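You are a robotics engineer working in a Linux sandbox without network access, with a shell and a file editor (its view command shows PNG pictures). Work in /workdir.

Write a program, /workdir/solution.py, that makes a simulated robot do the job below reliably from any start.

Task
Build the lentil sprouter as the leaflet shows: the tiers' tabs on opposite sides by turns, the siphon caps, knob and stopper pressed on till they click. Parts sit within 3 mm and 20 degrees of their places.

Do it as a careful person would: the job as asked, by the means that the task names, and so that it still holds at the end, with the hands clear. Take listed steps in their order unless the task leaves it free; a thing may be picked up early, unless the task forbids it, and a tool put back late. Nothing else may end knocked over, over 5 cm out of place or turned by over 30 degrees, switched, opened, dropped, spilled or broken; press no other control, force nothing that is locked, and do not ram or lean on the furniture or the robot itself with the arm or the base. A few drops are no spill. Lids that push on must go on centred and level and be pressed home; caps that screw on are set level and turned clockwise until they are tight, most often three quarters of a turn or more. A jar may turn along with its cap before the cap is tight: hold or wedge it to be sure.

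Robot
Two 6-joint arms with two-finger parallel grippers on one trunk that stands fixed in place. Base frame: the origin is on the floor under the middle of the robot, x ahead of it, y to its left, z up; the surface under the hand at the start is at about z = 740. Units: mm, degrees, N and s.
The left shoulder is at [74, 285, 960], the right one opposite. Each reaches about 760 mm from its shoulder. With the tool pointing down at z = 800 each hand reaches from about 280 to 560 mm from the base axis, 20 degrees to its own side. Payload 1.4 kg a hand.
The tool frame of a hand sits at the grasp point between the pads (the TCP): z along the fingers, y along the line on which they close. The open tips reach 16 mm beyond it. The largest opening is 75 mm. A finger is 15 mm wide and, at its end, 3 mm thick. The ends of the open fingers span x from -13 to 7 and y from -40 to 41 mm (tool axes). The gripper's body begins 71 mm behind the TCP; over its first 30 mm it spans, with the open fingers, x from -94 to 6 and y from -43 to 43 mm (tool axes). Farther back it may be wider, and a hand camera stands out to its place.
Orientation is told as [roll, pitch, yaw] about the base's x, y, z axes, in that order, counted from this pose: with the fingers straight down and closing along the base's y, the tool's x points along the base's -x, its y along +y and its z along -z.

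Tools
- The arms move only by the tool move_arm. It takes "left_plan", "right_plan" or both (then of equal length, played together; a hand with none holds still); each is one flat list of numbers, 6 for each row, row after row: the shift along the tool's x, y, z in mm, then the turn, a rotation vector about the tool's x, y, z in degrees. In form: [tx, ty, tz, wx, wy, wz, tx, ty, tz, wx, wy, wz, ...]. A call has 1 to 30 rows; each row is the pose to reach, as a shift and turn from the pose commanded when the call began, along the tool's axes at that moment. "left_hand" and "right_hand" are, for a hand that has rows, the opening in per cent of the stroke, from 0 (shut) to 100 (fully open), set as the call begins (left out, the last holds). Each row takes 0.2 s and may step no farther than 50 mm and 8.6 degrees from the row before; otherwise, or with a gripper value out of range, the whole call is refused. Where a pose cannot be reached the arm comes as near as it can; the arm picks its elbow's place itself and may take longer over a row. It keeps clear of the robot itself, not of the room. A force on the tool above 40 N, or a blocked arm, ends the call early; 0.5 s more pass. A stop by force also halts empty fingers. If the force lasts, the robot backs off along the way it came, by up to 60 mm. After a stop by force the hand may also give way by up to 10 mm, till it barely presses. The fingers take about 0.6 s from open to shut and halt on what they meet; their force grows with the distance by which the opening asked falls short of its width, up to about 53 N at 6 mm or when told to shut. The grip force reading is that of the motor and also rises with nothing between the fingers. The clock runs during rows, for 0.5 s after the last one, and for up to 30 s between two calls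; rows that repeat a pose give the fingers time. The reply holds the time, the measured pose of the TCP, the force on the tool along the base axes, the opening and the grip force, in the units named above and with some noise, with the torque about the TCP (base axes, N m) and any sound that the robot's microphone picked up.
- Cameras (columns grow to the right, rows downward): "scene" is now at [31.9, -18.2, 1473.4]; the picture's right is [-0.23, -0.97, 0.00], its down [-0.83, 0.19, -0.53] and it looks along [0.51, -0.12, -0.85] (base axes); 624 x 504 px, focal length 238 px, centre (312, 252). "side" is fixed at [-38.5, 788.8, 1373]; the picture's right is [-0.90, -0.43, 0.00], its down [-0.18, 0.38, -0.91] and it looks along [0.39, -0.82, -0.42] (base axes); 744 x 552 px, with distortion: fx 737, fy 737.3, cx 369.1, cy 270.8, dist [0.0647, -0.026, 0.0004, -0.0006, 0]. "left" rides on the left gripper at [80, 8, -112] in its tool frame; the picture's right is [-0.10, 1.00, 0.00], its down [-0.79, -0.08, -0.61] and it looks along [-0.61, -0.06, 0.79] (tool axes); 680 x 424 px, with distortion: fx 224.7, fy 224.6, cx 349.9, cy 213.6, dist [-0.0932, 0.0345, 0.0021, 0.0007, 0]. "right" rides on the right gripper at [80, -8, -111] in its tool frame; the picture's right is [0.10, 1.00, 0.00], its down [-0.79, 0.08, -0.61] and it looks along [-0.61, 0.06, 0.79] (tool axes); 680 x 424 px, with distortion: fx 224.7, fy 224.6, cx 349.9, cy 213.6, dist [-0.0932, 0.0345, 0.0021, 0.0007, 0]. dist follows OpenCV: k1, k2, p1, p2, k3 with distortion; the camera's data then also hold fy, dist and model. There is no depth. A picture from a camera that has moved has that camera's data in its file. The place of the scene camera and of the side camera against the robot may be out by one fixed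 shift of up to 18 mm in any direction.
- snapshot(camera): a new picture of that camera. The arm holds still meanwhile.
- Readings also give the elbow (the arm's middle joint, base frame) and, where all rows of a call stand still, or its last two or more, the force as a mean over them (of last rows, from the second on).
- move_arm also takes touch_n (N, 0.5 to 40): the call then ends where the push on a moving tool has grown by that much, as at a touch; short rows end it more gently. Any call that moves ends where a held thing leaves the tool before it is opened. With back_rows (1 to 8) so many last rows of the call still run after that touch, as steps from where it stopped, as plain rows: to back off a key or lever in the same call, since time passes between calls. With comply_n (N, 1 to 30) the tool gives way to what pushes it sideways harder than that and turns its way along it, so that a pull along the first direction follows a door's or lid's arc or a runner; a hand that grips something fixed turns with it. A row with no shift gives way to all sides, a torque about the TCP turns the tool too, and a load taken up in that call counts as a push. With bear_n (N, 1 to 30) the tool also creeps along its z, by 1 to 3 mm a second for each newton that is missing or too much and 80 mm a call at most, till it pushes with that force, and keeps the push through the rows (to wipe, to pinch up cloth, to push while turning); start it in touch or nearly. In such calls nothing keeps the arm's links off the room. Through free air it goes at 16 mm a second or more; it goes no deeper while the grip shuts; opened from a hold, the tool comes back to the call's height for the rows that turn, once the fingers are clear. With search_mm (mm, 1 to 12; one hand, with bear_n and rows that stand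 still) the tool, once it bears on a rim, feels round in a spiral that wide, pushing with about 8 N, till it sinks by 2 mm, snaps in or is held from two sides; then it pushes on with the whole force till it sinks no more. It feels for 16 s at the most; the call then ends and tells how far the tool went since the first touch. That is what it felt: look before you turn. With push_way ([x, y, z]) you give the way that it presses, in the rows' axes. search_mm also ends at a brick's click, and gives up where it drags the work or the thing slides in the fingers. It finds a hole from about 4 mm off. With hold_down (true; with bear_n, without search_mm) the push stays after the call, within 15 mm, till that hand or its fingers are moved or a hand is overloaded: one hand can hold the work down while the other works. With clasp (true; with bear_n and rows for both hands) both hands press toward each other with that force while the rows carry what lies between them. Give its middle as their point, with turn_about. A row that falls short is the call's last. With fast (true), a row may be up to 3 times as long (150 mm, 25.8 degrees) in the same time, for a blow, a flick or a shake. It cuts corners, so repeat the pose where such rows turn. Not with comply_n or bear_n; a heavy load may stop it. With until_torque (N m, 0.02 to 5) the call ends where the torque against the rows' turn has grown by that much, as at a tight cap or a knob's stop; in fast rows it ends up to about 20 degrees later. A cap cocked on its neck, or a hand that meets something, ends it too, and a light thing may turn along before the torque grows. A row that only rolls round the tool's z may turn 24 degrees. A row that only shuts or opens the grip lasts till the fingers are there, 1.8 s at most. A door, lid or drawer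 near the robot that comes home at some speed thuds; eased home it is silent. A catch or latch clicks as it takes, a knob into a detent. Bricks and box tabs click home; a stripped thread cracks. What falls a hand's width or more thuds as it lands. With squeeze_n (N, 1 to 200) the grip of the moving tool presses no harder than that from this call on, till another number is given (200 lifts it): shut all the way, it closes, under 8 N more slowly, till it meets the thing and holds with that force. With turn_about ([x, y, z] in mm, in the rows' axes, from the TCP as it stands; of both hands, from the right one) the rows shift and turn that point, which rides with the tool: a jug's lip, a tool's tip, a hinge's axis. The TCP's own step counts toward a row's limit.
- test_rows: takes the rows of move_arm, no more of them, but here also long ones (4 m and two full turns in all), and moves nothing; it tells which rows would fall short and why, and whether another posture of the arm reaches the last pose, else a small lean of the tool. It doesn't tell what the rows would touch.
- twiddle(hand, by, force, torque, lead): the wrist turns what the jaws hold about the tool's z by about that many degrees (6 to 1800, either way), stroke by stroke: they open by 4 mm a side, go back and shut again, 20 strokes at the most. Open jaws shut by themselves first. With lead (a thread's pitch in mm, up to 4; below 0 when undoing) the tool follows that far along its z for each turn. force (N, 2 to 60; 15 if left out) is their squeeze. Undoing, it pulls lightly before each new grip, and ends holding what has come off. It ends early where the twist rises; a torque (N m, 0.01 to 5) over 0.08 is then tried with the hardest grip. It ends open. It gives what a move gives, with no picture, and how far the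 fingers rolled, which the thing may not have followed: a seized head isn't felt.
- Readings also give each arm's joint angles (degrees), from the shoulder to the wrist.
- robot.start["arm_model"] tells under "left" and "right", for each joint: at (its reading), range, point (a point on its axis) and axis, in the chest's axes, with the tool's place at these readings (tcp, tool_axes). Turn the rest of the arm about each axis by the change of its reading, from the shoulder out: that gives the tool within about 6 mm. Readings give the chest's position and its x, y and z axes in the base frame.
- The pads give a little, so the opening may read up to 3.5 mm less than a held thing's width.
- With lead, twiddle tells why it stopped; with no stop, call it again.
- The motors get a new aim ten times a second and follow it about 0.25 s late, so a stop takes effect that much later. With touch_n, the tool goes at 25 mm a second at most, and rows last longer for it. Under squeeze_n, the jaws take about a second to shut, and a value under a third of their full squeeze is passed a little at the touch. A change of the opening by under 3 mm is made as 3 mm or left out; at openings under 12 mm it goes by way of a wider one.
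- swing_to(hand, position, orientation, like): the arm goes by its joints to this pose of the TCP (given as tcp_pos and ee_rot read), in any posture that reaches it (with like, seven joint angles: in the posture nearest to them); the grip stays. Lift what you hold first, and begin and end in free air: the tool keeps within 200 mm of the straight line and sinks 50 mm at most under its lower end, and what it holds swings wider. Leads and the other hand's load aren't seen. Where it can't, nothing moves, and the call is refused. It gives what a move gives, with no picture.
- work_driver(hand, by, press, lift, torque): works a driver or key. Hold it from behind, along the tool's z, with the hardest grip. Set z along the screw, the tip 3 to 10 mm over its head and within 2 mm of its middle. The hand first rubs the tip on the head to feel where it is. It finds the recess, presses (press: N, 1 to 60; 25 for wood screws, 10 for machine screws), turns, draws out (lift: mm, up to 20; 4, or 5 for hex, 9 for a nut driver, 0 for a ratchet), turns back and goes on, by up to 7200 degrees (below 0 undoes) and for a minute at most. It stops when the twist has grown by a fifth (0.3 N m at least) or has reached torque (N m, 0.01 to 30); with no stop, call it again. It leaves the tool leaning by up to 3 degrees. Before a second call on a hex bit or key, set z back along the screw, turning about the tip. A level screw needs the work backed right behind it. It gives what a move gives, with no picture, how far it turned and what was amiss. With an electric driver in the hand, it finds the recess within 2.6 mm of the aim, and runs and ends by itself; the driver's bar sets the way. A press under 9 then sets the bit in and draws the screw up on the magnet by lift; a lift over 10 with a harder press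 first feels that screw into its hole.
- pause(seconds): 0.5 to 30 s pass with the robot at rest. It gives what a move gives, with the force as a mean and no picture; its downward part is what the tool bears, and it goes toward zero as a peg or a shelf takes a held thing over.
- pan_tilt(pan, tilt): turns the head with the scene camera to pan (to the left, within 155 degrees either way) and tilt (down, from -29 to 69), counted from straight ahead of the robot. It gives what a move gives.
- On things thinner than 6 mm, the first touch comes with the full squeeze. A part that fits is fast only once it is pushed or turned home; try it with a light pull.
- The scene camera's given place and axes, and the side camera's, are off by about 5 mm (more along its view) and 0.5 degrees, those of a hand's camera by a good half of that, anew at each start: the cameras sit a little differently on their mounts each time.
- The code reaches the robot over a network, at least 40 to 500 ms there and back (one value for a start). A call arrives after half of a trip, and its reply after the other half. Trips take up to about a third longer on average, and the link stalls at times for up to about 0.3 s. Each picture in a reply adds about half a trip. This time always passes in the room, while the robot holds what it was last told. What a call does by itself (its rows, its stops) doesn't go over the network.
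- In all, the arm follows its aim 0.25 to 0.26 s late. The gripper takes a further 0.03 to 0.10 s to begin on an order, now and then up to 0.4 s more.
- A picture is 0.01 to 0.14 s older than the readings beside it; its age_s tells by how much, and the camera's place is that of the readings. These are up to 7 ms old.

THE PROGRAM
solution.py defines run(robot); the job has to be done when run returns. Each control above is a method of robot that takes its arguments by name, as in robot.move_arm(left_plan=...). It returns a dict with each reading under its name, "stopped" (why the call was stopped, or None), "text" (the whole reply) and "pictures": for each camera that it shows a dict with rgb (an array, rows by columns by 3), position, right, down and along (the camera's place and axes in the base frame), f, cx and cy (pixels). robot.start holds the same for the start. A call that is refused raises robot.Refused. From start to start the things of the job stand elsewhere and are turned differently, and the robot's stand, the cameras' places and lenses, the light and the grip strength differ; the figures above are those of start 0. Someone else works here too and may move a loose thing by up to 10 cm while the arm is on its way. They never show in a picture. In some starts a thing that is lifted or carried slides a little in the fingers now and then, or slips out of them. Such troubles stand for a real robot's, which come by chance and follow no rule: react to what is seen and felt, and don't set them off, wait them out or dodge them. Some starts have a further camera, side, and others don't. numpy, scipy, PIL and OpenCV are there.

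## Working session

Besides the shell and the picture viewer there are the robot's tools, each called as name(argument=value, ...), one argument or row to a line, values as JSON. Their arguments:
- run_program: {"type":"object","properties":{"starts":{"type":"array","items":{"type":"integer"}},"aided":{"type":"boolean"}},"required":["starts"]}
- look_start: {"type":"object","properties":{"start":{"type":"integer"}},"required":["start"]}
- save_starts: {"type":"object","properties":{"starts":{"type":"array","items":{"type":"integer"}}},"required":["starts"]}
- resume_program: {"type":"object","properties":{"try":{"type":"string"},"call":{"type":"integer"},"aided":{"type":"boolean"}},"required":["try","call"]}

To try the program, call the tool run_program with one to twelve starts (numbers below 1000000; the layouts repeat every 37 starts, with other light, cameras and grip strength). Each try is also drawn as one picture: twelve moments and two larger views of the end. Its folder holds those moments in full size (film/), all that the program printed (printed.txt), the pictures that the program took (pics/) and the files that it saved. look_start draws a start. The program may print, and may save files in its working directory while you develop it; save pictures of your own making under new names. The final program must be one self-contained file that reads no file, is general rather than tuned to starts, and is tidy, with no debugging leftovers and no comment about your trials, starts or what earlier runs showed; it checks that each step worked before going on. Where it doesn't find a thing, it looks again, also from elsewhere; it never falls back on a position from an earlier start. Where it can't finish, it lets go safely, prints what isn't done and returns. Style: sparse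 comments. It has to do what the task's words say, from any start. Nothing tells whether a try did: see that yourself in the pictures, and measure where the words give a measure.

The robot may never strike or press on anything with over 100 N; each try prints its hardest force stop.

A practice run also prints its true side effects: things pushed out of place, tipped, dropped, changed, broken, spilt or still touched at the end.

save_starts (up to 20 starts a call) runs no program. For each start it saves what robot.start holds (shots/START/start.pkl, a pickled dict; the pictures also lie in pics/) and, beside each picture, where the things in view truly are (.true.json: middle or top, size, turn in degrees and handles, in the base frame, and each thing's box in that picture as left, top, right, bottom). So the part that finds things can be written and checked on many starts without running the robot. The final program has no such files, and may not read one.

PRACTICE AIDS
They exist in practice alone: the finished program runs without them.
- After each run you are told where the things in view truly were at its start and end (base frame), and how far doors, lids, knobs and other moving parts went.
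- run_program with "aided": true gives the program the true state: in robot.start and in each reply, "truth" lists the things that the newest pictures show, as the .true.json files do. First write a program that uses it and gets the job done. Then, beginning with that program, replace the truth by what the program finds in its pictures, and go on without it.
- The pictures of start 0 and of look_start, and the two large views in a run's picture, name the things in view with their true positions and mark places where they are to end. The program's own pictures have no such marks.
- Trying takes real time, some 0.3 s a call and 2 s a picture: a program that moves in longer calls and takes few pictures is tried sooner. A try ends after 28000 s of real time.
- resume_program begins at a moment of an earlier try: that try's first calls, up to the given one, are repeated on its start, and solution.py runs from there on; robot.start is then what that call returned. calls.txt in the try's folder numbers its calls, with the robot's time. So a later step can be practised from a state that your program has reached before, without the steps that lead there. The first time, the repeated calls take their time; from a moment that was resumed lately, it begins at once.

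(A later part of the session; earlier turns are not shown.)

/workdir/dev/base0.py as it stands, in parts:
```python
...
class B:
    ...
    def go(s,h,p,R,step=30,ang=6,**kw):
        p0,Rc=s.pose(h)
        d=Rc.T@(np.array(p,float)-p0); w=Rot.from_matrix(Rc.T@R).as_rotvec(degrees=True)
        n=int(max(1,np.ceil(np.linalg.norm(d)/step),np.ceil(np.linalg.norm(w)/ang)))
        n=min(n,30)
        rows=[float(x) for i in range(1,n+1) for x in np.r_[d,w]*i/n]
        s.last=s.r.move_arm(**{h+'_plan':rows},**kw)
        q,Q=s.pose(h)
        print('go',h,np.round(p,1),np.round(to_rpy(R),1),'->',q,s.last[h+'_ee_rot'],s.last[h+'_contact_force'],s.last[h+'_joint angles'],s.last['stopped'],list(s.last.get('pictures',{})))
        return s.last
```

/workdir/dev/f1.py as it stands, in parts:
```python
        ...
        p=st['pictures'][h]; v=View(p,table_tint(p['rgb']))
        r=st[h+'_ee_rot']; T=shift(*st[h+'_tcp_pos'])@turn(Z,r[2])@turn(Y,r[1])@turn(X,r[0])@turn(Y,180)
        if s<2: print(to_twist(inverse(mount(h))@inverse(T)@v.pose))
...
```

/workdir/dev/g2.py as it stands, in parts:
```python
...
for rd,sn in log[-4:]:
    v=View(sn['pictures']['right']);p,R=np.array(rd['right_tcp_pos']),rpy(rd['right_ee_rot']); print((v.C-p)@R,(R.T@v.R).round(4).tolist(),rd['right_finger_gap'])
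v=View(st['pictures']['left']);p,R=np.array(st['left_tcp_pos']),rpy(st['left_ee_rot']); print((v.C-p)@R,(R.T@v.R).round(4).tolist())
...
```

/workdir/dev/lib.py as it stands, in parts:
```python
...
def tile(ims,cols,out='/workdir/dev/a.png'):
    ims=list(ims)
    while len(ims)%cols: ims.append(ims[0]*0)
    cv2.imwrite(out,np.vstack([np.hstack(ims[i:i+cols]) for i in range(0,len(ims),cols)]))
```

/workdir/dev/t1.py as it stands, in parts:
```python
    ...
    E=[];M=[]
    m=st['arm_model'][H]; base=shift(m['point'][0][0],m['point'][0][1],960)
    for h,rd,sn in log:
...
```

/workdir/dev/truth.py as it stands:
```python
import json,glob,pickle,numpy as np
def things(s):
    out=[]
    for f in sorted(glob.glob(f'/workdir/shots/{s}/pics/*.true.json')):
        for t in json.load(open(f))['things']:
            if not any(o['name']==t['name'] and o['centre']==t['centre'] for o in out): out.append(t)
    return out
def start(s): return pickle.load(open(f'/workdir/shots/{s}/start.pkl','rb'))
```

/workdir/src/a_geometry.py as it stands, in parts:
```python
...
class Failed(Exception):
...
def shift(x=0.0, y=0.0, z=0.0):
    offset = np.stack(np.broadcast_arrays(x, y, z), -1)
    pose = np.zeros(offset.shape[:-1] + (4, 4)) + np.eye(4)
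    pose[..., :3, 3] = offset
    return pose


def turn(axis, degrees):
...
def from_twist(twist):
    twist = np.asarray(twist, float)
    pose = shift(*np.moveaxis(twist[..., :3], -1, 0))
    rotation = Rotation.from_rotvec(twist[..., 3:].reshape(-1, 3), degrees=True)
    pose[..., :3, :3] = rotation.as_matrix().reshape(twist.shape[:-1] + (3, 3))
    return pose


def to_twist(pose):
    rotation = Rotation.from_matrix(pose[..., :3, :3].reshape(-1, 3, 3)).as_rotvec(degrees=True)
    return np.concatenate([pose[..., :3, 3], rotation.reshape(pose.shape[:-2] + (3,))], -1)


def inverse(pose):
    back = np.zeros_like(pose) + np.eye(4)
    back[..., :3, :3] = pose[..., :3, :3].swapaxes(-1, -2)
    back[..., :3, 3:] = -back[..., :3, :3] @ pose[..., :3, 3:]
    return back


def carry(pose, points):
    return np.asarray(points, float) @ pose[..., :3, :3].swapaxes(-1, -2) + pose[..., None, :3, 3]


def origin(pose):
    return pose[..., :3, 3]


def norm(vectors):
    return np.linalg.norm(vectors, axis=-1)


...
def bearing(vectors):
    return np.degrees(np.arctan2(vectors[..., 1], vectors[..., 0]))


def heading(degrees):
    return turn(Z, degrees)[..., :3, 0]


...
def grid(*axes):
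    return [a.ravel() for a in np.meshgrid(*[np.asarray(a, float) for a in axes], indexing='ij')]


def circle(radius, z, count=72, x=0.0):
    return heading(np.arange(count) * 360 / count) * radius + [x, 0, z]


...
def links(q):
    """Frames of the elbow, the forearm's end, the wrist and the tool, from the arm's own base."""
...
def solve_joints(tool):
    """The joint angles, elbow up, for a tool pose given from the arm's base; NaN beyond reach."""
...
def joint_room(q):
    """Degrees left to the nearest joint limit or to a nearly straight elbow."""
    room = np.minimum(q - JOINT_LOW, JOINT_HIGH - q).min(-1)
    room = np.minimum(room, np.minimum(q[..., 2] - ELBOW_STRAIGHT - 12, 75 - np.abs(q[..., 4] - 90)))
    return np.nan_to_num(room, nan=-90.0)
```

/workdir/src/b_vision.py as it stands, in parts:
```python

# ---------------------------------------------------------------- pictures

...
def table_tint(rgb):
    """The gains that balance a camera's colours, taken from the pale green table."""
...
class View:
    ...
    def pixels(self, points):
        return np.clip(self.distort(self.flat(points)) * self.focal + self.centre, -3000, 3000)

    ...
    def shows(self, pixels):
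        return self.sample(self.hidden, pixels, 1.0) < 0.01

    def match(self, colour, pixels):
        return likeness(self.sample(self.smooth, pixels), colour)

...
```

View /workdir/dev/a.png

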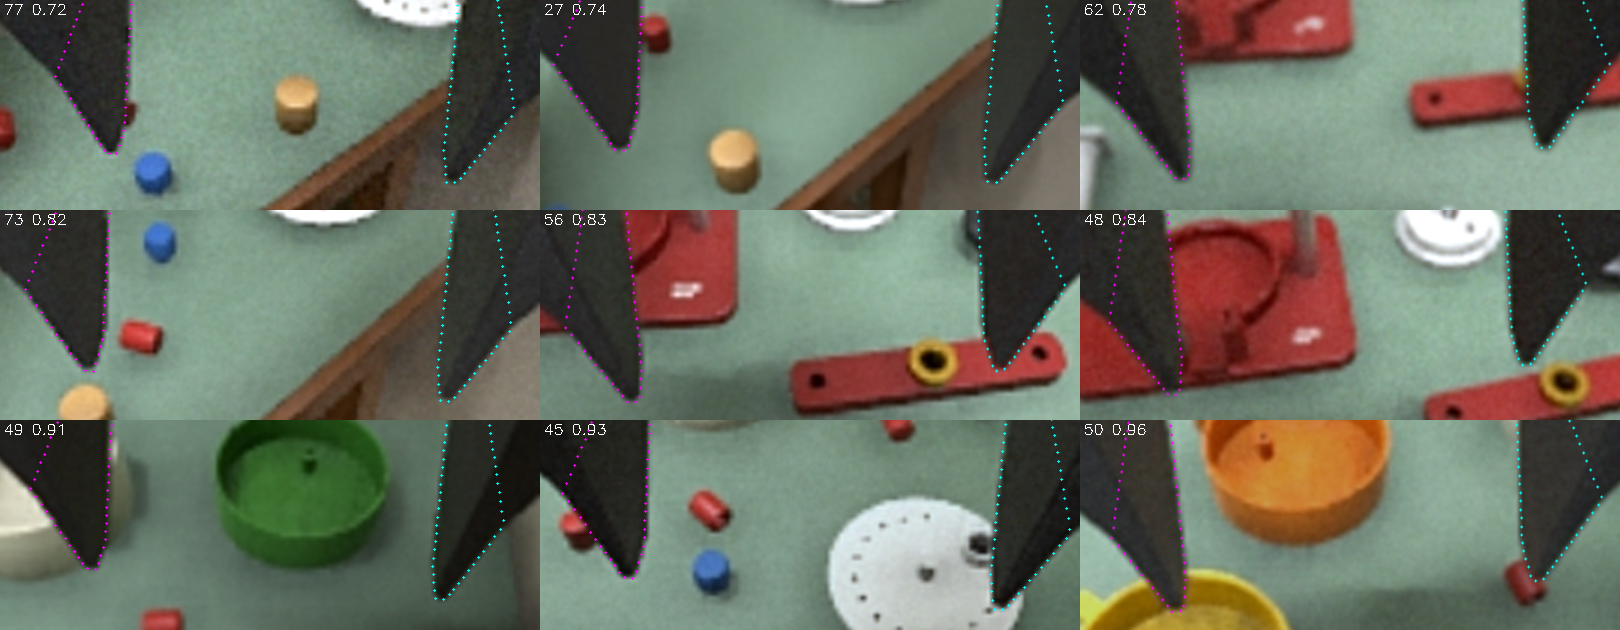

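```bash
cd /workdir/src; cat > c_arm.py <<'E'


# ---------------------------------------------------------------- arms

STROKE = 75.0
TIP = 16.0
# Sections of a finger: z, x of its back edge (the front edge is at 7), thickness.
FINGER = np.array([(TIP, -4.5, 2.5), (-12, -30, 7), (-35, -56, 15), (-47, -96, 19), (-70, -96, 23)])
# Joint offsets; shift and turn of the arm's base; shift and turn of the camera about the TCP.
ERROR_SPREAD = np.repeat([2.5, 2.5, 8.0, 1.0, 0.3, 0.4], 3)
WOBBLE_SPREAD = np.repeat([0.7, 0.15], 3)


def finger_piece(index, side, gap):
    return np.array([(x, side * (gap / 2 + y), z) for z, back, thick in FINGER[index:index + 2]
                     for x in (back, 7) for y in (0, thick)])


def hand_balls(gap):
    """Centres (tool axes) and radii of balls that cover the hand, with some slack away from the tips."""
    balls = []
    for z in (16, 11, 6, 0, -6, -12, -20, -28, -35, -47, -60):
        back, thick = (np.interp(-z, -FINGER[:, 0], FINGER[:, k]) for k in (1, 2))
        balls += [(x, side * (gap / 2 + y), z, (TIP - z) / 20) for side in (-1, 1) for y in (0, thick)
                  for x in np.linspace(back, 7, 3 if z > -10 else 5)]
    balls += [(x, y, z, 20) for x in (-78, -44, -10) for y in (-28, 0, 28) for z in (-84, -110)]
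    balls += [(x, y, -120, 20) for x in (30, 60, 86) for y in (-12, 12)]
    balls = np.array(balls, float)
    return balls[:, :3], balls[:, 3]


class Arm:
    def __init__(self, robot, name):
        self.robot, self.name = robot, name
        self.side = 1 if name == 'left' else -1
        points = np.array(robot.start['arm_model'][name]['point']) + np.round(robot.start['chest position'])
        self.base = shift(points[0, 0], points[0, 1], points[1, 2])
        self.mount = (turn(Z, 5.6 * self.side) @ shift(80.4, 0, -111.55 - 0.45 * self.side)
                      @ turn(Y, -37.7) @ turn(Z, 90))
        self.expected = np.zeros(18)
        self.errors = np.zeros(18)
        self.wobble = np.eye(4)
        self.tint = table_tint(robot.start['pictures'][name]['rgb'])
        self.calibrated = False
        self.held = None
        self.note(robot.start)

    def note(self, reply):
        roll, pitch, yaw = reply[self.name + '_ee_rot']
        self.read = shift(*reply[self.name + '_tcp_pos']) @ turn(Z, yaw) @ turn(Y, pitch) @ turn(X, roll) @ turn(Y, 180)
        self.force = np.array(reply[self.name + '_contact_force'], float)
        self.gap = reply[self.name + '_finger_gap']
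        self.reply = reply

    def read_joints(self, read):
        return solve_joints(inverse(self.base) @ read)

    def true_base(self):
        return self.base @ from_twist(self.errors[6:12])

    def camera(self, q, errors):
        tool = self.base @ from_twist(errors[..., 6:12]) @ links(q + errors[..., :6])[3]
        return tool @ from_twist(errors[..., 12:]) @ self.mount

    def joints(self, pose):
        """What the joints have to read for the tool to be truly at pose."""
        return solve_joints(inverse(self.true_base()) @ pose @ inverse(self.wobble)) - self.errors[:6]

    def pose_at(self, q):
        return self.true_base() @ links(q + self.errors[:6])[3] @ self.wobble

    @property
    def q(self):
        return self.read_joints(self.read)

    @property
    def pose(self):
        return self.pose_at(self.q)

    def room(self, *poses):
        return np.min([joint_room(self.joints(pose)) for pose in poses], 0)

    def balls(self, pose, gap):
        points, radii = hand_balls(gap)
        q = np.nan_to_num(self.joints(pose)) + self.errors[:6]
        elbow, end, wrist, _ = (self.true_base() @ frame for frame in links(q))
        limb = [carry(elbow, [(-60, 0, 60), (-60, 0, 150)]), carry(end, [(0, 0, 0), (-35, 0, WRIST)]),
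                carry(wrist, [(0, 0, 0), (0, 0, 35)])]
        return np.concatenate([carry(pose, points)] + limb, -2), np.append(radii, [45, 45, 48, 42, 42, 42])

    def play(self, path, gap=None, **options):
        """Moves through joint readings, one a row; the rows count from where the tool is read to be."""
        if not np.isfinite(path).all():
            raise Failed('a pose is out of reach')
        if gap is not None:
            options[self.name + '_hand'] = float(np.clip(100 * gap / STROKE, 0, 100))
        rows = to_twist(inverse(self.read) @ self.base @ links(np.asarray(path))[3])
        self.note(self.robot.move_arm(**{self.name + '_plan': rows.round(3).ravel().tolist()}, **options))
        log('  play', self.name, len(rows), options, '->', origin(self.pose), 'err', to_twist(inverse(self.base @ links(path[-1])[3]) @ self.read), 'F', self.force, 'gap', self.gap, self.reply['stopped'], self.reply.get('sound'))  # dev
        return self.reply['stopped']

    def go(self, goal, pace=15.0, rest=0, **options):
        """A straight move of about pace millimetres a row."""
        start = self.pose
        twist = to_twist(inverse(start) @ goal)
        count = int(np.clip(np.ceil(max(norm(twist[:3]) / pace, norm(twist[3:]) / 5)), 1, 30 - rest))
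        shares = np.minimum(np.arange(1, count + rest + 1) / count, 1)
        return self.play(self.joints(start @ from_twist(shares[:, None] * twist)), **options)

    def settle(self, goal, within=0.6, pace=10.0, tries=4):
        """Goes to goal and takes out what friction leaves over."""
        for _ in range(tries):
            if self.go(goal, pace):
                return False
            miss = to_twist(inverse(goal) @ self.pose)
            if norm(miss[:3]) < within and norm(miss[3:]) < 0.7:
                return True
        return norm(miss[:3]) < 3 * within + 1

    def set_gap(self, gap, rows=3, **options):
        self.play(np.tile(self.q, (rows, 1)), gap, **options)

    def follow(self, path, gap=None):
        """Runs along a finely sampled path of joint readings, starting and ending gently."""
        poses = links(path)[3]
        steps = to_twist(inverse(poses[:-1]) @ poses[1:])
        length = np.append(0, np.cumsum(np.maximum(norm(steps[:, :3]) / 36, norm(steps[:, 3:]) / 6) + 1e-6))
        calls = int(np.ceil(length[-1] / 20))
        count = int(np.ceil(1.25 * length[-1] / calls)) + 1
        share = np.arange(1, count + 1) / count
        share = share - 0.25 * np.sin(2 * np.pi * share) / (2 * np.pi)
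        for call in range(calls):
            places = (call + share) * length[-1] / calls
            rows = np.stack([np.interp(places, length, joint) for joint in path.T], -1)
            if self.play(rows, gap) or norm(origin(self.read) - origin(self.base @ links(rows[-1])[3])) > 15:
                return False
        return True

    def snapshot(self):
        view = View(self.robot.snapshot(camera=self.name)['pictures'][self.name], self.tint)
        view.arm, view.q = self, self.read_joints(view.pose @ inverse(self.mount))
        view.gap = self.gap
        return view

    def measure_mount(self, views):
        """The open fingertips show how the camera sits on the hand."""
        shifts = []
        for view in views:
            placed, view.pose = view.pose, self.mount
            view.hidden[:] = 0
            tips = [finger_piece(0, side, view.gap) for side in (-1, 1)]
            fit = Fit(view, tips, 'black', [4, 4, 4], (12, 8, 4, 2.5, 2.5), usable=lambda points: points[:, 2] > -8)
            view.pose = placed
            if fit.quality > 0.6:
                shifts.append(fit.shift)
        if shifts:
            self.errors[12:15] = self.expected[12:15] = MOUNT_BIAS - np.median(shifts, 0)
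        log('mount', self.name, np.array(shifts))  # dev
        return bool(shifts)


MOUNT_BIAS = np.array([0.0, 0.0, -1.0])


class Mark:
    """A place that stays the same from picture to picture."""

    def __init__(self, point, spread):
        self.point, self.expected, self.spread = np.array(point, float), np.array(point, float), np.array(spread, float)


class Calibration:
    """Least squares over all sightings, for the arms' errors and the places of the marks."""

    def __init__(self, arms):
        self.arms, self.sightings = arms, []

    def add(self, view, seen):
        axes = view.pose[:3, :3]
        points = np.array([(point - origin(view.pose)) @ axes for _, point, _ in seen])
        covariances = np.array([axes.T @ covariance @ axes + 0.1 ** 2 * np.eye(3) for _, _, covariance in seen])
        view.sighting = dict(arm=view.arm, q=view.q, marks=[mark for mark, _, _ in seen], points=points,
                             covariances=covariances, wobble=np.zeros(6), weights=np.ones(len(seen)))
        self.sightings.append(view.sighting)

    def solve(self, rounds=3):
        marks = list({id(mark): mark for sighting in self.sightings for mark in sighting['marks']}.values())
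        first = {id(mark): 36 + 3 * k for k, mark in enumerate(marks)}
        expected = np.concatenate([arm.expected for arm in self.arms] + [mark.expected for mark in marks])
        prior = np.concatenate([ERROR_SPREAD] * 2 + [mark.spread for mark in marks]) ** -2.0
        for round_ in range(rounds + 1):
            state = np.concatenate([arm.errors for arm in self.arms] + [mark.point for mark in marks])
            normal, pull = np.diag(prior), prior * (expected - state)
            for sighting in self.sightings:
                slope, miss, trust = self.linearise(sighting, reweigh=round_ > 0)
                columns = np.concatenate([18 * self.arms.index(sighting['arm']) + np.arange(18)]
                                         + [first[id(mark)] + np.arange(3) for mark in sighting['marks']])
                normal[np.ix_(columns, columns)] += slope.T @ trust @ slope
                pull[columns] += slope.T @ trust @ miss
            if round_ < rounds:
                state = state + np.linalg.solve(normal, pull)
                for k, arm in enumerate(self.arms):
                    arm.errors = state[18 * k:18 * k + 18]
                for mark in marks:
                    mark.point = state[first[id(mark)]:][:3]

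    @staticmethod
    def linearise(sighting, reweigh):
        arm, count = sighting['arm'], len(sighting['marks'])
        cameras = arm.camera(sighting['q'], arm.errors + np.vstack([np.zeros(18), 0.01 * np.eye(18)]))
        cameras = np.concatenate([cameras, cameras[0] @ from_twist(0.01 * np.eye(6))])
        local = carry(inverse(cameras), [mark.point for mark in sighting['marks']]).reshape(25, -1)
        slope, miss = (local[1:] - local[0]).T / 0.01, sighting['points'].ravel() - local[0]
        sway = slope[:, 18:] * WOBBLE_SPREAD ** 2 @ slope[:, 18:].T
        for k, covariance in enumerate(sighting['covariances']):
            rows = slice(3 * k, 3 * k + 3)
            if reweigh:
                surprise = miss[rows] @ np.linalg.solve(covariance + sway[rows, rows], miss[rows])
                sighting['weights'][k] = 1 / (1 + (surprise / 12) ** 2)
            sway[rows, rows] += covariance / sighting['weights'][k] + (1 / sighting['weights'][k] - 1) * 0.2 * np.eye(3)
        trust = np.linalg.inv(sway)
        sighting['wobble'] = WOBBLE_SPREAD ** 2 * (slope[:, 18:].T @ trust @ miss)
        sighting['miss'] = miss - slope[:, 18:] @ sighting['wobble']  # dev
        return np.hstack([slope[:, :18], np.kron(np.eye(count), cameras[0, :3, :3].T)]), miss, trust
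E
cat > d_parts.py <<'E'


# ---------------------------------------------------------------- parts

class Kind:
    def __init__(self, radius, height, rings, wall=None, floor=0.0, hole=None):
        self.radius, self.height, self.wall, self.floor = radius, height, wall, floor
        self.hole = hole
        self.body = np.vstack([circle(r, z, 72 if radius > 30 else 32) for r, z in rings])
        self.big = radius > 30


# A hole is (x, z, radius) in the part's axes, whose x points to the tab or the filler neck.
BOWL = Kind(60, 50, [(59.1, 2.3), (58.8, 22.6), (56.3, 50.7)], wall=52.0, floor=5)
TIER = Kind(55, 42, [(54.05, 4.5), (54.55, 42)], wall=52.0, floor=7, hole=(28.0, 23.0, 2.8))
LID = Kind(55, 11, [(54.9, 9.4), (54.9, 10.9)], hole=(36.0, 20.0, 6.5))
CAP = Kind(9, 22, [(8.3, 0.6), (8.75, 20.7), (7.5, 22.2)])
KNOB = Kind(13, 28, [(12.5, 0.4), (12.9, 26), (11.75, 27.7)])
STOPPER = Kind(10.5, 23, [(5.8, 0), (9.5, 8.3), (10.3, 13), (9, 22.8)])


class Part:
    def __init__(self, name, kind, colour):
        self.name, self.kind, self.colour = name, kind, colour
        self.mark = self.attitude = None
        self.turn_known = False
        self.built = False

    def put(self, pose, spread=(30, 30, 0.2)):
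        self.mark, self.attitude = Mark(origin(pose), spread), shift(*-origin(pose)) @ pose

    @property
    def pose(self):
        return shift(*self.mark.point) @ self.attitude

    @property
    def middle(self):
        return origin(self.pose @ shift(z=self.kind.height / 2))

    @property
    def yaw(self):
        return bearing(self.attitude[:3, 0])

    @property
    def upright(self):
        return self.attitude[2, 2] > 0.9

    def body(self):
        return carry(self.pose, self.kind.body)

    def distance(self, points):
        """From points to the part, which is taken as a few rings and upright or lying cylinders."""
        kind = self.kind
        x, y, z = np.moveaxis((points - self.mark.point) @ self.attitude[:3, :3], -1, 0)

        def solid(across, top):
            beyond = np.maximum(z - top, -z)
            return np.where((across > 0) | (beyond > 0), np.hypot(np.maximum(across, 0), np.maximum(beyond, 0)),
                            np.maximum(across, beyond))

        out = np.hypot(x, y)
        pieces = [solid(out - kind.radius, kind.floor if kind.wall else kind.height)]
        if kind.wall:
            pieces.append(solid(np.maximum(out - kind.radius, kind.wall - out), kind.height))
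        if kind is TIER and self.turn_known:
            pieces += [solid(np.maximum(np.abs(x - 65) - 10, np.abs(y) - 6), 40), solid(np.hypot(x - 28, y) - 9, 30)]
        elif kind is TIER:
            pieces.append(solid(out - 75, 40))
        elif kind is LID:
            pieces.append(solid(np.hypot(x - 36, y) - 11, 21) if self.turn_known else solid(out - 47, 21))
            pieces.append(solid(out - 5, 24))
        return np.min(pieces, 0)


def scores(view, part, feet):
    """For places on the table: how much the view looks like the part standing there, and how much is seen."""
    kind, eye = part.kind, origin(view.pose)
    away = feet - eye
    ring = heading(bearing(away)[:, None] + np.arange(15, 360, 30))
    far = np.cos(np.radians(np.arange(15, 360, 30))) > 0
    top = far | (norm(away[:, :2]) < kind.radius)[:, None]
    bottom = 9 if kind in (LID, STOPPER) else 2
    rim = view.pixels(feet[:, None] + ring * (kind.radius - 1) + np.where(top, kind.height, bottom)[..., None] * [0, 0, 1])
    middle = rim.mean(1, keepdims=True)
    outward = (rim - middle) / (norm(rim - middle)[..., None] + 1e-6)
    slack = (1.0 + (6 if kind is CAP else 2.5) * view.focal[0] / norm(away))[:, None, None]
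    inner, outer = rim - outward * np.minimum(slack, 0.45 * norm(rim - middle)[..., None]), rim + outward * slack
    shown = view.shows(inner) & view.shows(outer)
    inside = (view.match(part.colour, inner) + view.match(part.colour, (inner + 2 * middle) / 3)) / 2
    outside = (view.match(part.colour, outer) + 1 - view.match('table', outer)) / 2
    return ((inside - outside) * shown).mean(1), shown.mean(1)


def best_places(views, part, centre, radius, count=1):
    """The likeliest places for a part within radius of centre, as (score, foot), best first."""
    step = 4.0 if part.kind.big else 2.5
    span = np.arange(-radius, radius + step, step)
    feet = np.column_stack(grid(centre[0] + span, centre[1] + span, [centre[2]]))
    feet = feet[norm(feet - centre) <= radius]
    middles = feet + [0, 0, part.kind.height * 0.7]
    feet = feet[np.max([view.match(part.colour, view.pixels(middles)) for view in views], 0) > 0.3]
    total, seen = np.sum([scores(view, part, feet) for view in views], 0) if len(feet) else np.zeros((2, 0))
    score = total / np.maximum(seen, 0.7 if len(views) == 1 else 1.5)
    places = []
    while len(places) < count and len(score) and score.max() > 0.25:
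        best = np.argmax(score)
        places.append((score[best], feet[best]))
        score[norm(feet - feet[best]) < 1.9 * part.kind.radius] = 0
    return places
E
cd ../dev; cat >> lib.py <<'E'
def log(*a): print(*a)
def true_feet(things):
    out={}
    for t in things:
        n=t['name']; c=np.array(t['centre'],float); c[2]=t['foot_top_z'][0]
        k=[k for k in ('green','yellow','orange spr','bowl','sprouter lid','siphon','knob','stopper') if k in n]
        if not k: continue
        k={'orange spr':'orange','sprouter lid':'lid','siphon':'cap'}.get(k[-1],k[-1])
        if 'tier' in n: c-=10*heading(t['yaw'])
        out.setdefault(k,[]).append((c,t['yaw'],t['tilt']))
    return out
E
cat > s1.py <<'E'
from lib import *
import truth,time
P=[Part('bowl',BOWL,'white'),Part('green',TIER,'green'),Part('yellow',TIER,'yellow'),Part('orange',TIER,'orange'),Part('lid',LID,'white'),Part('cap',CAP,'red'),Part('knob',KNOB,'wood'),Part('stopper',STOPPER,'blue')]
for s in range(40):
    st=truth.start(s); p=st['pictures']['scene']; v=View(p,table_tint(p['rgb'])); T=true_feet(truth.things(s)); row=[]
    t=time.time()
    for part in P:
        b=best_places([v],part,np.array([500,0,740.]),600,3 if part.name=='cap' else 2)
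        row.append(part.name+':'+' '.join(f'{sc:.2f}/{min(norm(f-c[0]) for c in T[part.name]):.0f}' for sc,f in b))
    print(s,' '.join(row))
print(time.time()-t)
E
python s1.py
```

```text
0 bowl:1.00/14 0.69/274 green: yellow:0.50/10 orange:0.58/23 lid:0.75/5 0.52/286 cap:1.00/10 1.00/11 1.00/10 knob:1.00/11 0.72/369 stopper:1.00/10 0.98/461
1 bowl:0.84/11 0.41/273 green:0.70/4 yellow:0.84/8 orange:0.65/7 lid:0.55/279 0.40/108 cap:1.00/10 1.00/10 0.99/8 knob:0.57/288 0.48/571 stopper:1.00/9
2 bowl:1.00/15 0.45/387 green:0.98/13 yellow: orange: lid:0.53/247 0.42/675 cap:1.00/9 1.00/12 1.00/12 knob:0.70/12 0.55/485 stopper:1.00/9 1.00/484
3 bowl:1.00/12 0.75/242 green:0.51/19 yellow:0.55/8 orange: lid:0.78/9 0.50/243 cap:1.00/10 1.00/8 1.00/15 knob:1.00/9 0.74/355 stopper:1.00/7 0.98/357
4 bowl:1.00/30 0.75/241 green:1.00/38 yellow: orange: lid:0.90/28 0.52/229 cap:1.00/30 1.00/26 1.00/29 knob:1.00/29 0.70/570 stopper:1.00/24 0.97/378
5 bowl:1.00/9 0.74/239 green:1.00/7 yellow:0.47/17 orange: lid:0.91/5 0.54/246 cap:1.00/9 1.00/8 0.88/9 knob:1.00/7 0.72/520 stopper:1.00/8 0.97/334
6 bowl:1.00/5 0.73/253 green:1.00/4 yellow:0.35/40 orange: lid:0.98/3 0.56/255 cap:1.00/5 1.00/5 1.00/6 knob:1.00/1 0.76/511 stopper:1.00/4 0.96/316
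7 bowl:0.44/39 0.40/238 green:0.98/11 yellow:0.84/14 orange: lid:0.50/628 0.46/276 cap:1.00/13 1.00/12 1.00/12 knob:0.99/11 0.55/217 stopper:1.00/14
8 bowl:1.00/2 0.47/157 green: yellow:0.59/8 0.28/186 orange:0.26/446 lid:0.62/1 0.56/330 cap:1.00/1 1.00/2 1.00/2 knob:1.00/1 0.77/373 stopper:1.00/2 0.97/439
9 bowl:0.99/16 0.74/255 green:1.00/15 yellow: orange:0.27/394 lid:0.96/17 0.56/221 cap:1.00/16 1.00/13 1.00/17 knob:1.00/15 0.67/401 stopper:1.00/15 1.00/273
10 bowl:1.00/4 0.61/277 green:0.86/10 yellow:0.37/44 orange: lid:0.77/3 0.52/274 cap:1.00/3 1.00/5 1.00/1 knob:1.00/3 0.67/404 stopper:1.00/2 0.99/412
11 bowl:1.00/10 0.61/314 green:0.67/15 yellow:0.66/12 orange: lid:0.66/9 0.59/733 cap:1.00/9 1.00/13 1.00/12 knob:0.99/8 0.67/298 stopper:1.00/12 0.96/491
12 bowl:1.00/25 0.75/243 green: yellow:0.54/14 orange:0.46/61 0.25/401 lid:0.67/18 0.53/262 cap:1.00/14 1.00/16 0.99/21 knob:1.00/16 0.78/493 stopper:1.00/18 0.98/483
13 bowl:0.48/31 0.39/375 green:0.82/14 yellow:0.71/6 orange:0.47/28 lid:0.50/588 0.47/232 cap:1.00/9 1.00/8 0.99/8 knob:0.74/6 0.68/364 stopper:1.00/5
14 bowl:1.00/9 0.59/273 green:0.80/12 yellow:0.45/5 orange:0.37/42 lid:0.60/4 0.53/295 cap:1.00/1 1.00/4 1.00/7 knob:1.00/6 0.70/213 stopper:1.00/5 0.96/381
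15 bowl:1.00/4 0.47/240 green:0.58/2 yellow: orange:0.70/1 lid:0.59/9 0.55/240 cap:1.00/6 1.00/9 1.00/2 knob:1.00/5 0.76/471 stopper:1.00/5 0.97/358
16 bowl:1.00/9 0.62/234 green: yellow:0.90/9 orange:0.80/8 0.26/385 lid:0.72/10 0.62/698 cap:1.00/6 1.00/7 0.99/9 knob:1.00/8 0.75/476 stopper:1.00/7 0.99/470
17 bowl:0.99/13 0.72/239 green:0.40/49 yellow:0.81/13 orange:0.77/20 lid:0.83/9 0.61/722 cap:1.00/10 1.00/10 1.00/9 knob:1.00/10 0.64/484 stopper:1.00/9 0.98/484
18 bowl:0.99/6 0.70/254 green: yellow:0.49/45 orange: lid:0.82/8 0.56/248 cap:1.00/11 1.00/6 1.00/10 knob:1.00/8 0.72/483 stopper:1.00/9 0.96/308
19 bowl:0.98/22 0.71/261 green:1.00/23 yellow:0.61/21 orange:0.64/24 lid:0.93/17 0.55/285 cap:1.00/20 1.00/17 1.00/17 knob:1.00/16 0.71/372 stopper:1.00/15 0.97/435
20 bowl:1.00/4 0.63/269 green:0.78/9 yellow:0.49/5 orange:0.58/12 lid:0.72/11 0.59/709 cap:1.00/9 1.00/6 1.00/7 knob:1.00/6 0.61/301 stopper:1.00/7 0.99/378
21 bowl:1.00/9 0.64/235 green:0.92/13 yellow: orange:0.27/486 lid:0.67/6 0.56/226 cap:1.00/5 1.00/7 0.94/5 knob:1.00/3 0.71/383 stopper:1.00/3 1.00/353
22 bowl:0.92/6 0.56/235 green:0.38/41 yellow:0.38/43 orange:0.33/49 lid:0.71/12 0.57/252 cap:1.00/9 1.00/6 0.88/9 knob:1.00/6 0.67/357 stopper:1.00/7 0.94/439
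23 bowl:1.00/9 0.66/271 green:0.82/15 yellow: orange:0.26/426 lid:0.79/9 0.55/267 cap:1.00/10 1.00/11 1.00/8 knob:1.00/9 0.58/484 stopper:1.00/9 0.96/341
24 bowl:1.00/19 0.75/274 green:0.98/26 yellow:0.90/22 orange:0.83/22 lid:0.77/22 0.61/679 cap:1.00/21 1.00/21 1.00/21 knob:1.00/19 0.67/442 stopper:1.00/20 0.90/489
25 bowl:0.97/8 0.75/254 green:0.32/30 yellow:0.75/8 orange: lid:0.96/6 0.52/258 cap:1.00/9 1.00/5 0.98/6 knob:1.00/6 0.72/474 stopper:1.00/8 0.97/348
26 bowl:0.99/15 0.47/152 green:0.45/32 yellow:0.71/16 orange:0.40/27 lid:0.50/597 0.48/248 cap:1.00/11 1.00/15 0.88/18 knob:0.57/368 0.56/331 stopper:
27 bowl:0.99/8 0.60/271 green:0.79/7 yellow: orange: lid:0.70/10 0.57/262 cap:1.00/8 1.00/10 1.00/7 knob:1.00/8 0.66/337 stopper:1.00/9 0.96/400
28 bowl:1.00/16 0.58/295 green:0.62/18 yellow:0.87/15 orange:0.76/19 lid:0.79/15 0.64/777 cap:1.00/17 1.00/18 1.00/15 knob:1.00/13 0.60/503 stopper:1.00/13 0.93/498
29 bowl:1.00/8 0.60/286 green:0.30/40 yellow:0.92/6 orange:0.78/6 0.30/567 lid:0.69/10 0.60/759 cap:1.00/7 1.00/6 1.00/5 knob:1.00/5 0.60/326 stopper:1.00/8 0.95/529
30 bowl:1.00/10 0.58/306 green:0.69/16 yellow:0.68/7 orange: lid:0.71/16 0.52/279 cap:1.00/15 1.00/13 0.75/259 knob:1.00/10 0.60/377 stopper:1.00/12 1.00/405
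31 bowl:1.00/13 0.65/251 green:0.75/11 yellow:0.91/11 0.26/231 orange:0.75/13 0.27/565 lid:0.79/4 0.63/728 cap:1.00/7 1.00/9 1.00/9 knob:1.00/7 0.76/527 stopper:1.00/8 0.99/402
32 bowl:0.85/4 0.71/256 green: yellow:0.57/12 orange: lid:0.68/4 0.50/602 cap:1.00/6 1.00/5 0.99/6 knob:1.00/5 0.64/459 stopper:1.00/5 0.95/500
33 bowl:0.83/9 0.67/249 green:0.60/12 yellow:0.68/12 orange: lid:0.85/4 0.48/289 cap:1.00/7 1.00/9 0.83/9 knob:1.00/7 0.72/435 stopper:1.00/449 1.00/6
34 bowl:0.98/18 0.69/281 green:0.56/24 yellow:0.88/11 orange:0.78/13 lid:0.81/19 0.57/749 cap:1.00/11 1.00/13 1.00/9 knob:1.00/11 0.75/349 stopper:1.00/8 0.98/252
35 bowl:0.99/25 0.42/294 green:0.67/31 yellow: orange: lid:0.55/273 0.44/130 cap:0.92/20 0.91/21 0.89/19 knob:1.00/24 0.69/232 stopper:0.97/516
36 bowl:1.00/18 0.42/156 green:0.48/25 yellow:0.80/23 orange:0.61/19 lid:0.55/227 0.50/578 cap:1.00/19 0.95/18 0.82/17 knob:1.00/17 0.54/237 stopper:0.84/18
37 bowl:1.00/14 0.68/274 green:0.99/15 yellow:0.50/7 orange:0.62/16 lid:0.88/9 0.55/295 cap:1.00/8 1.00/11 1.00/8 knob:1.00/9 0.66/355 stopper:1.00/10 0.96/453
38 bowl:0.83/1 0.37/278 green:0.58/13 yellow:0.69/1 orange:0.64/3 lid:0.50/625 0.49/282 cap:1.00/1 1.00/2 0.97/4 knob:0.55/289 0.51/439 stopper:1.00/1
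39 bowl:1.00/20 0.42/371 green:0.86/28 yellow: orange: lid:0.53/247 0.42/659 cap:1.00/10 1.00/11 0.96/21 knob:0.66/15 0.53/503 stopper:1.00/12 0.97/480
1.319993019104004
```

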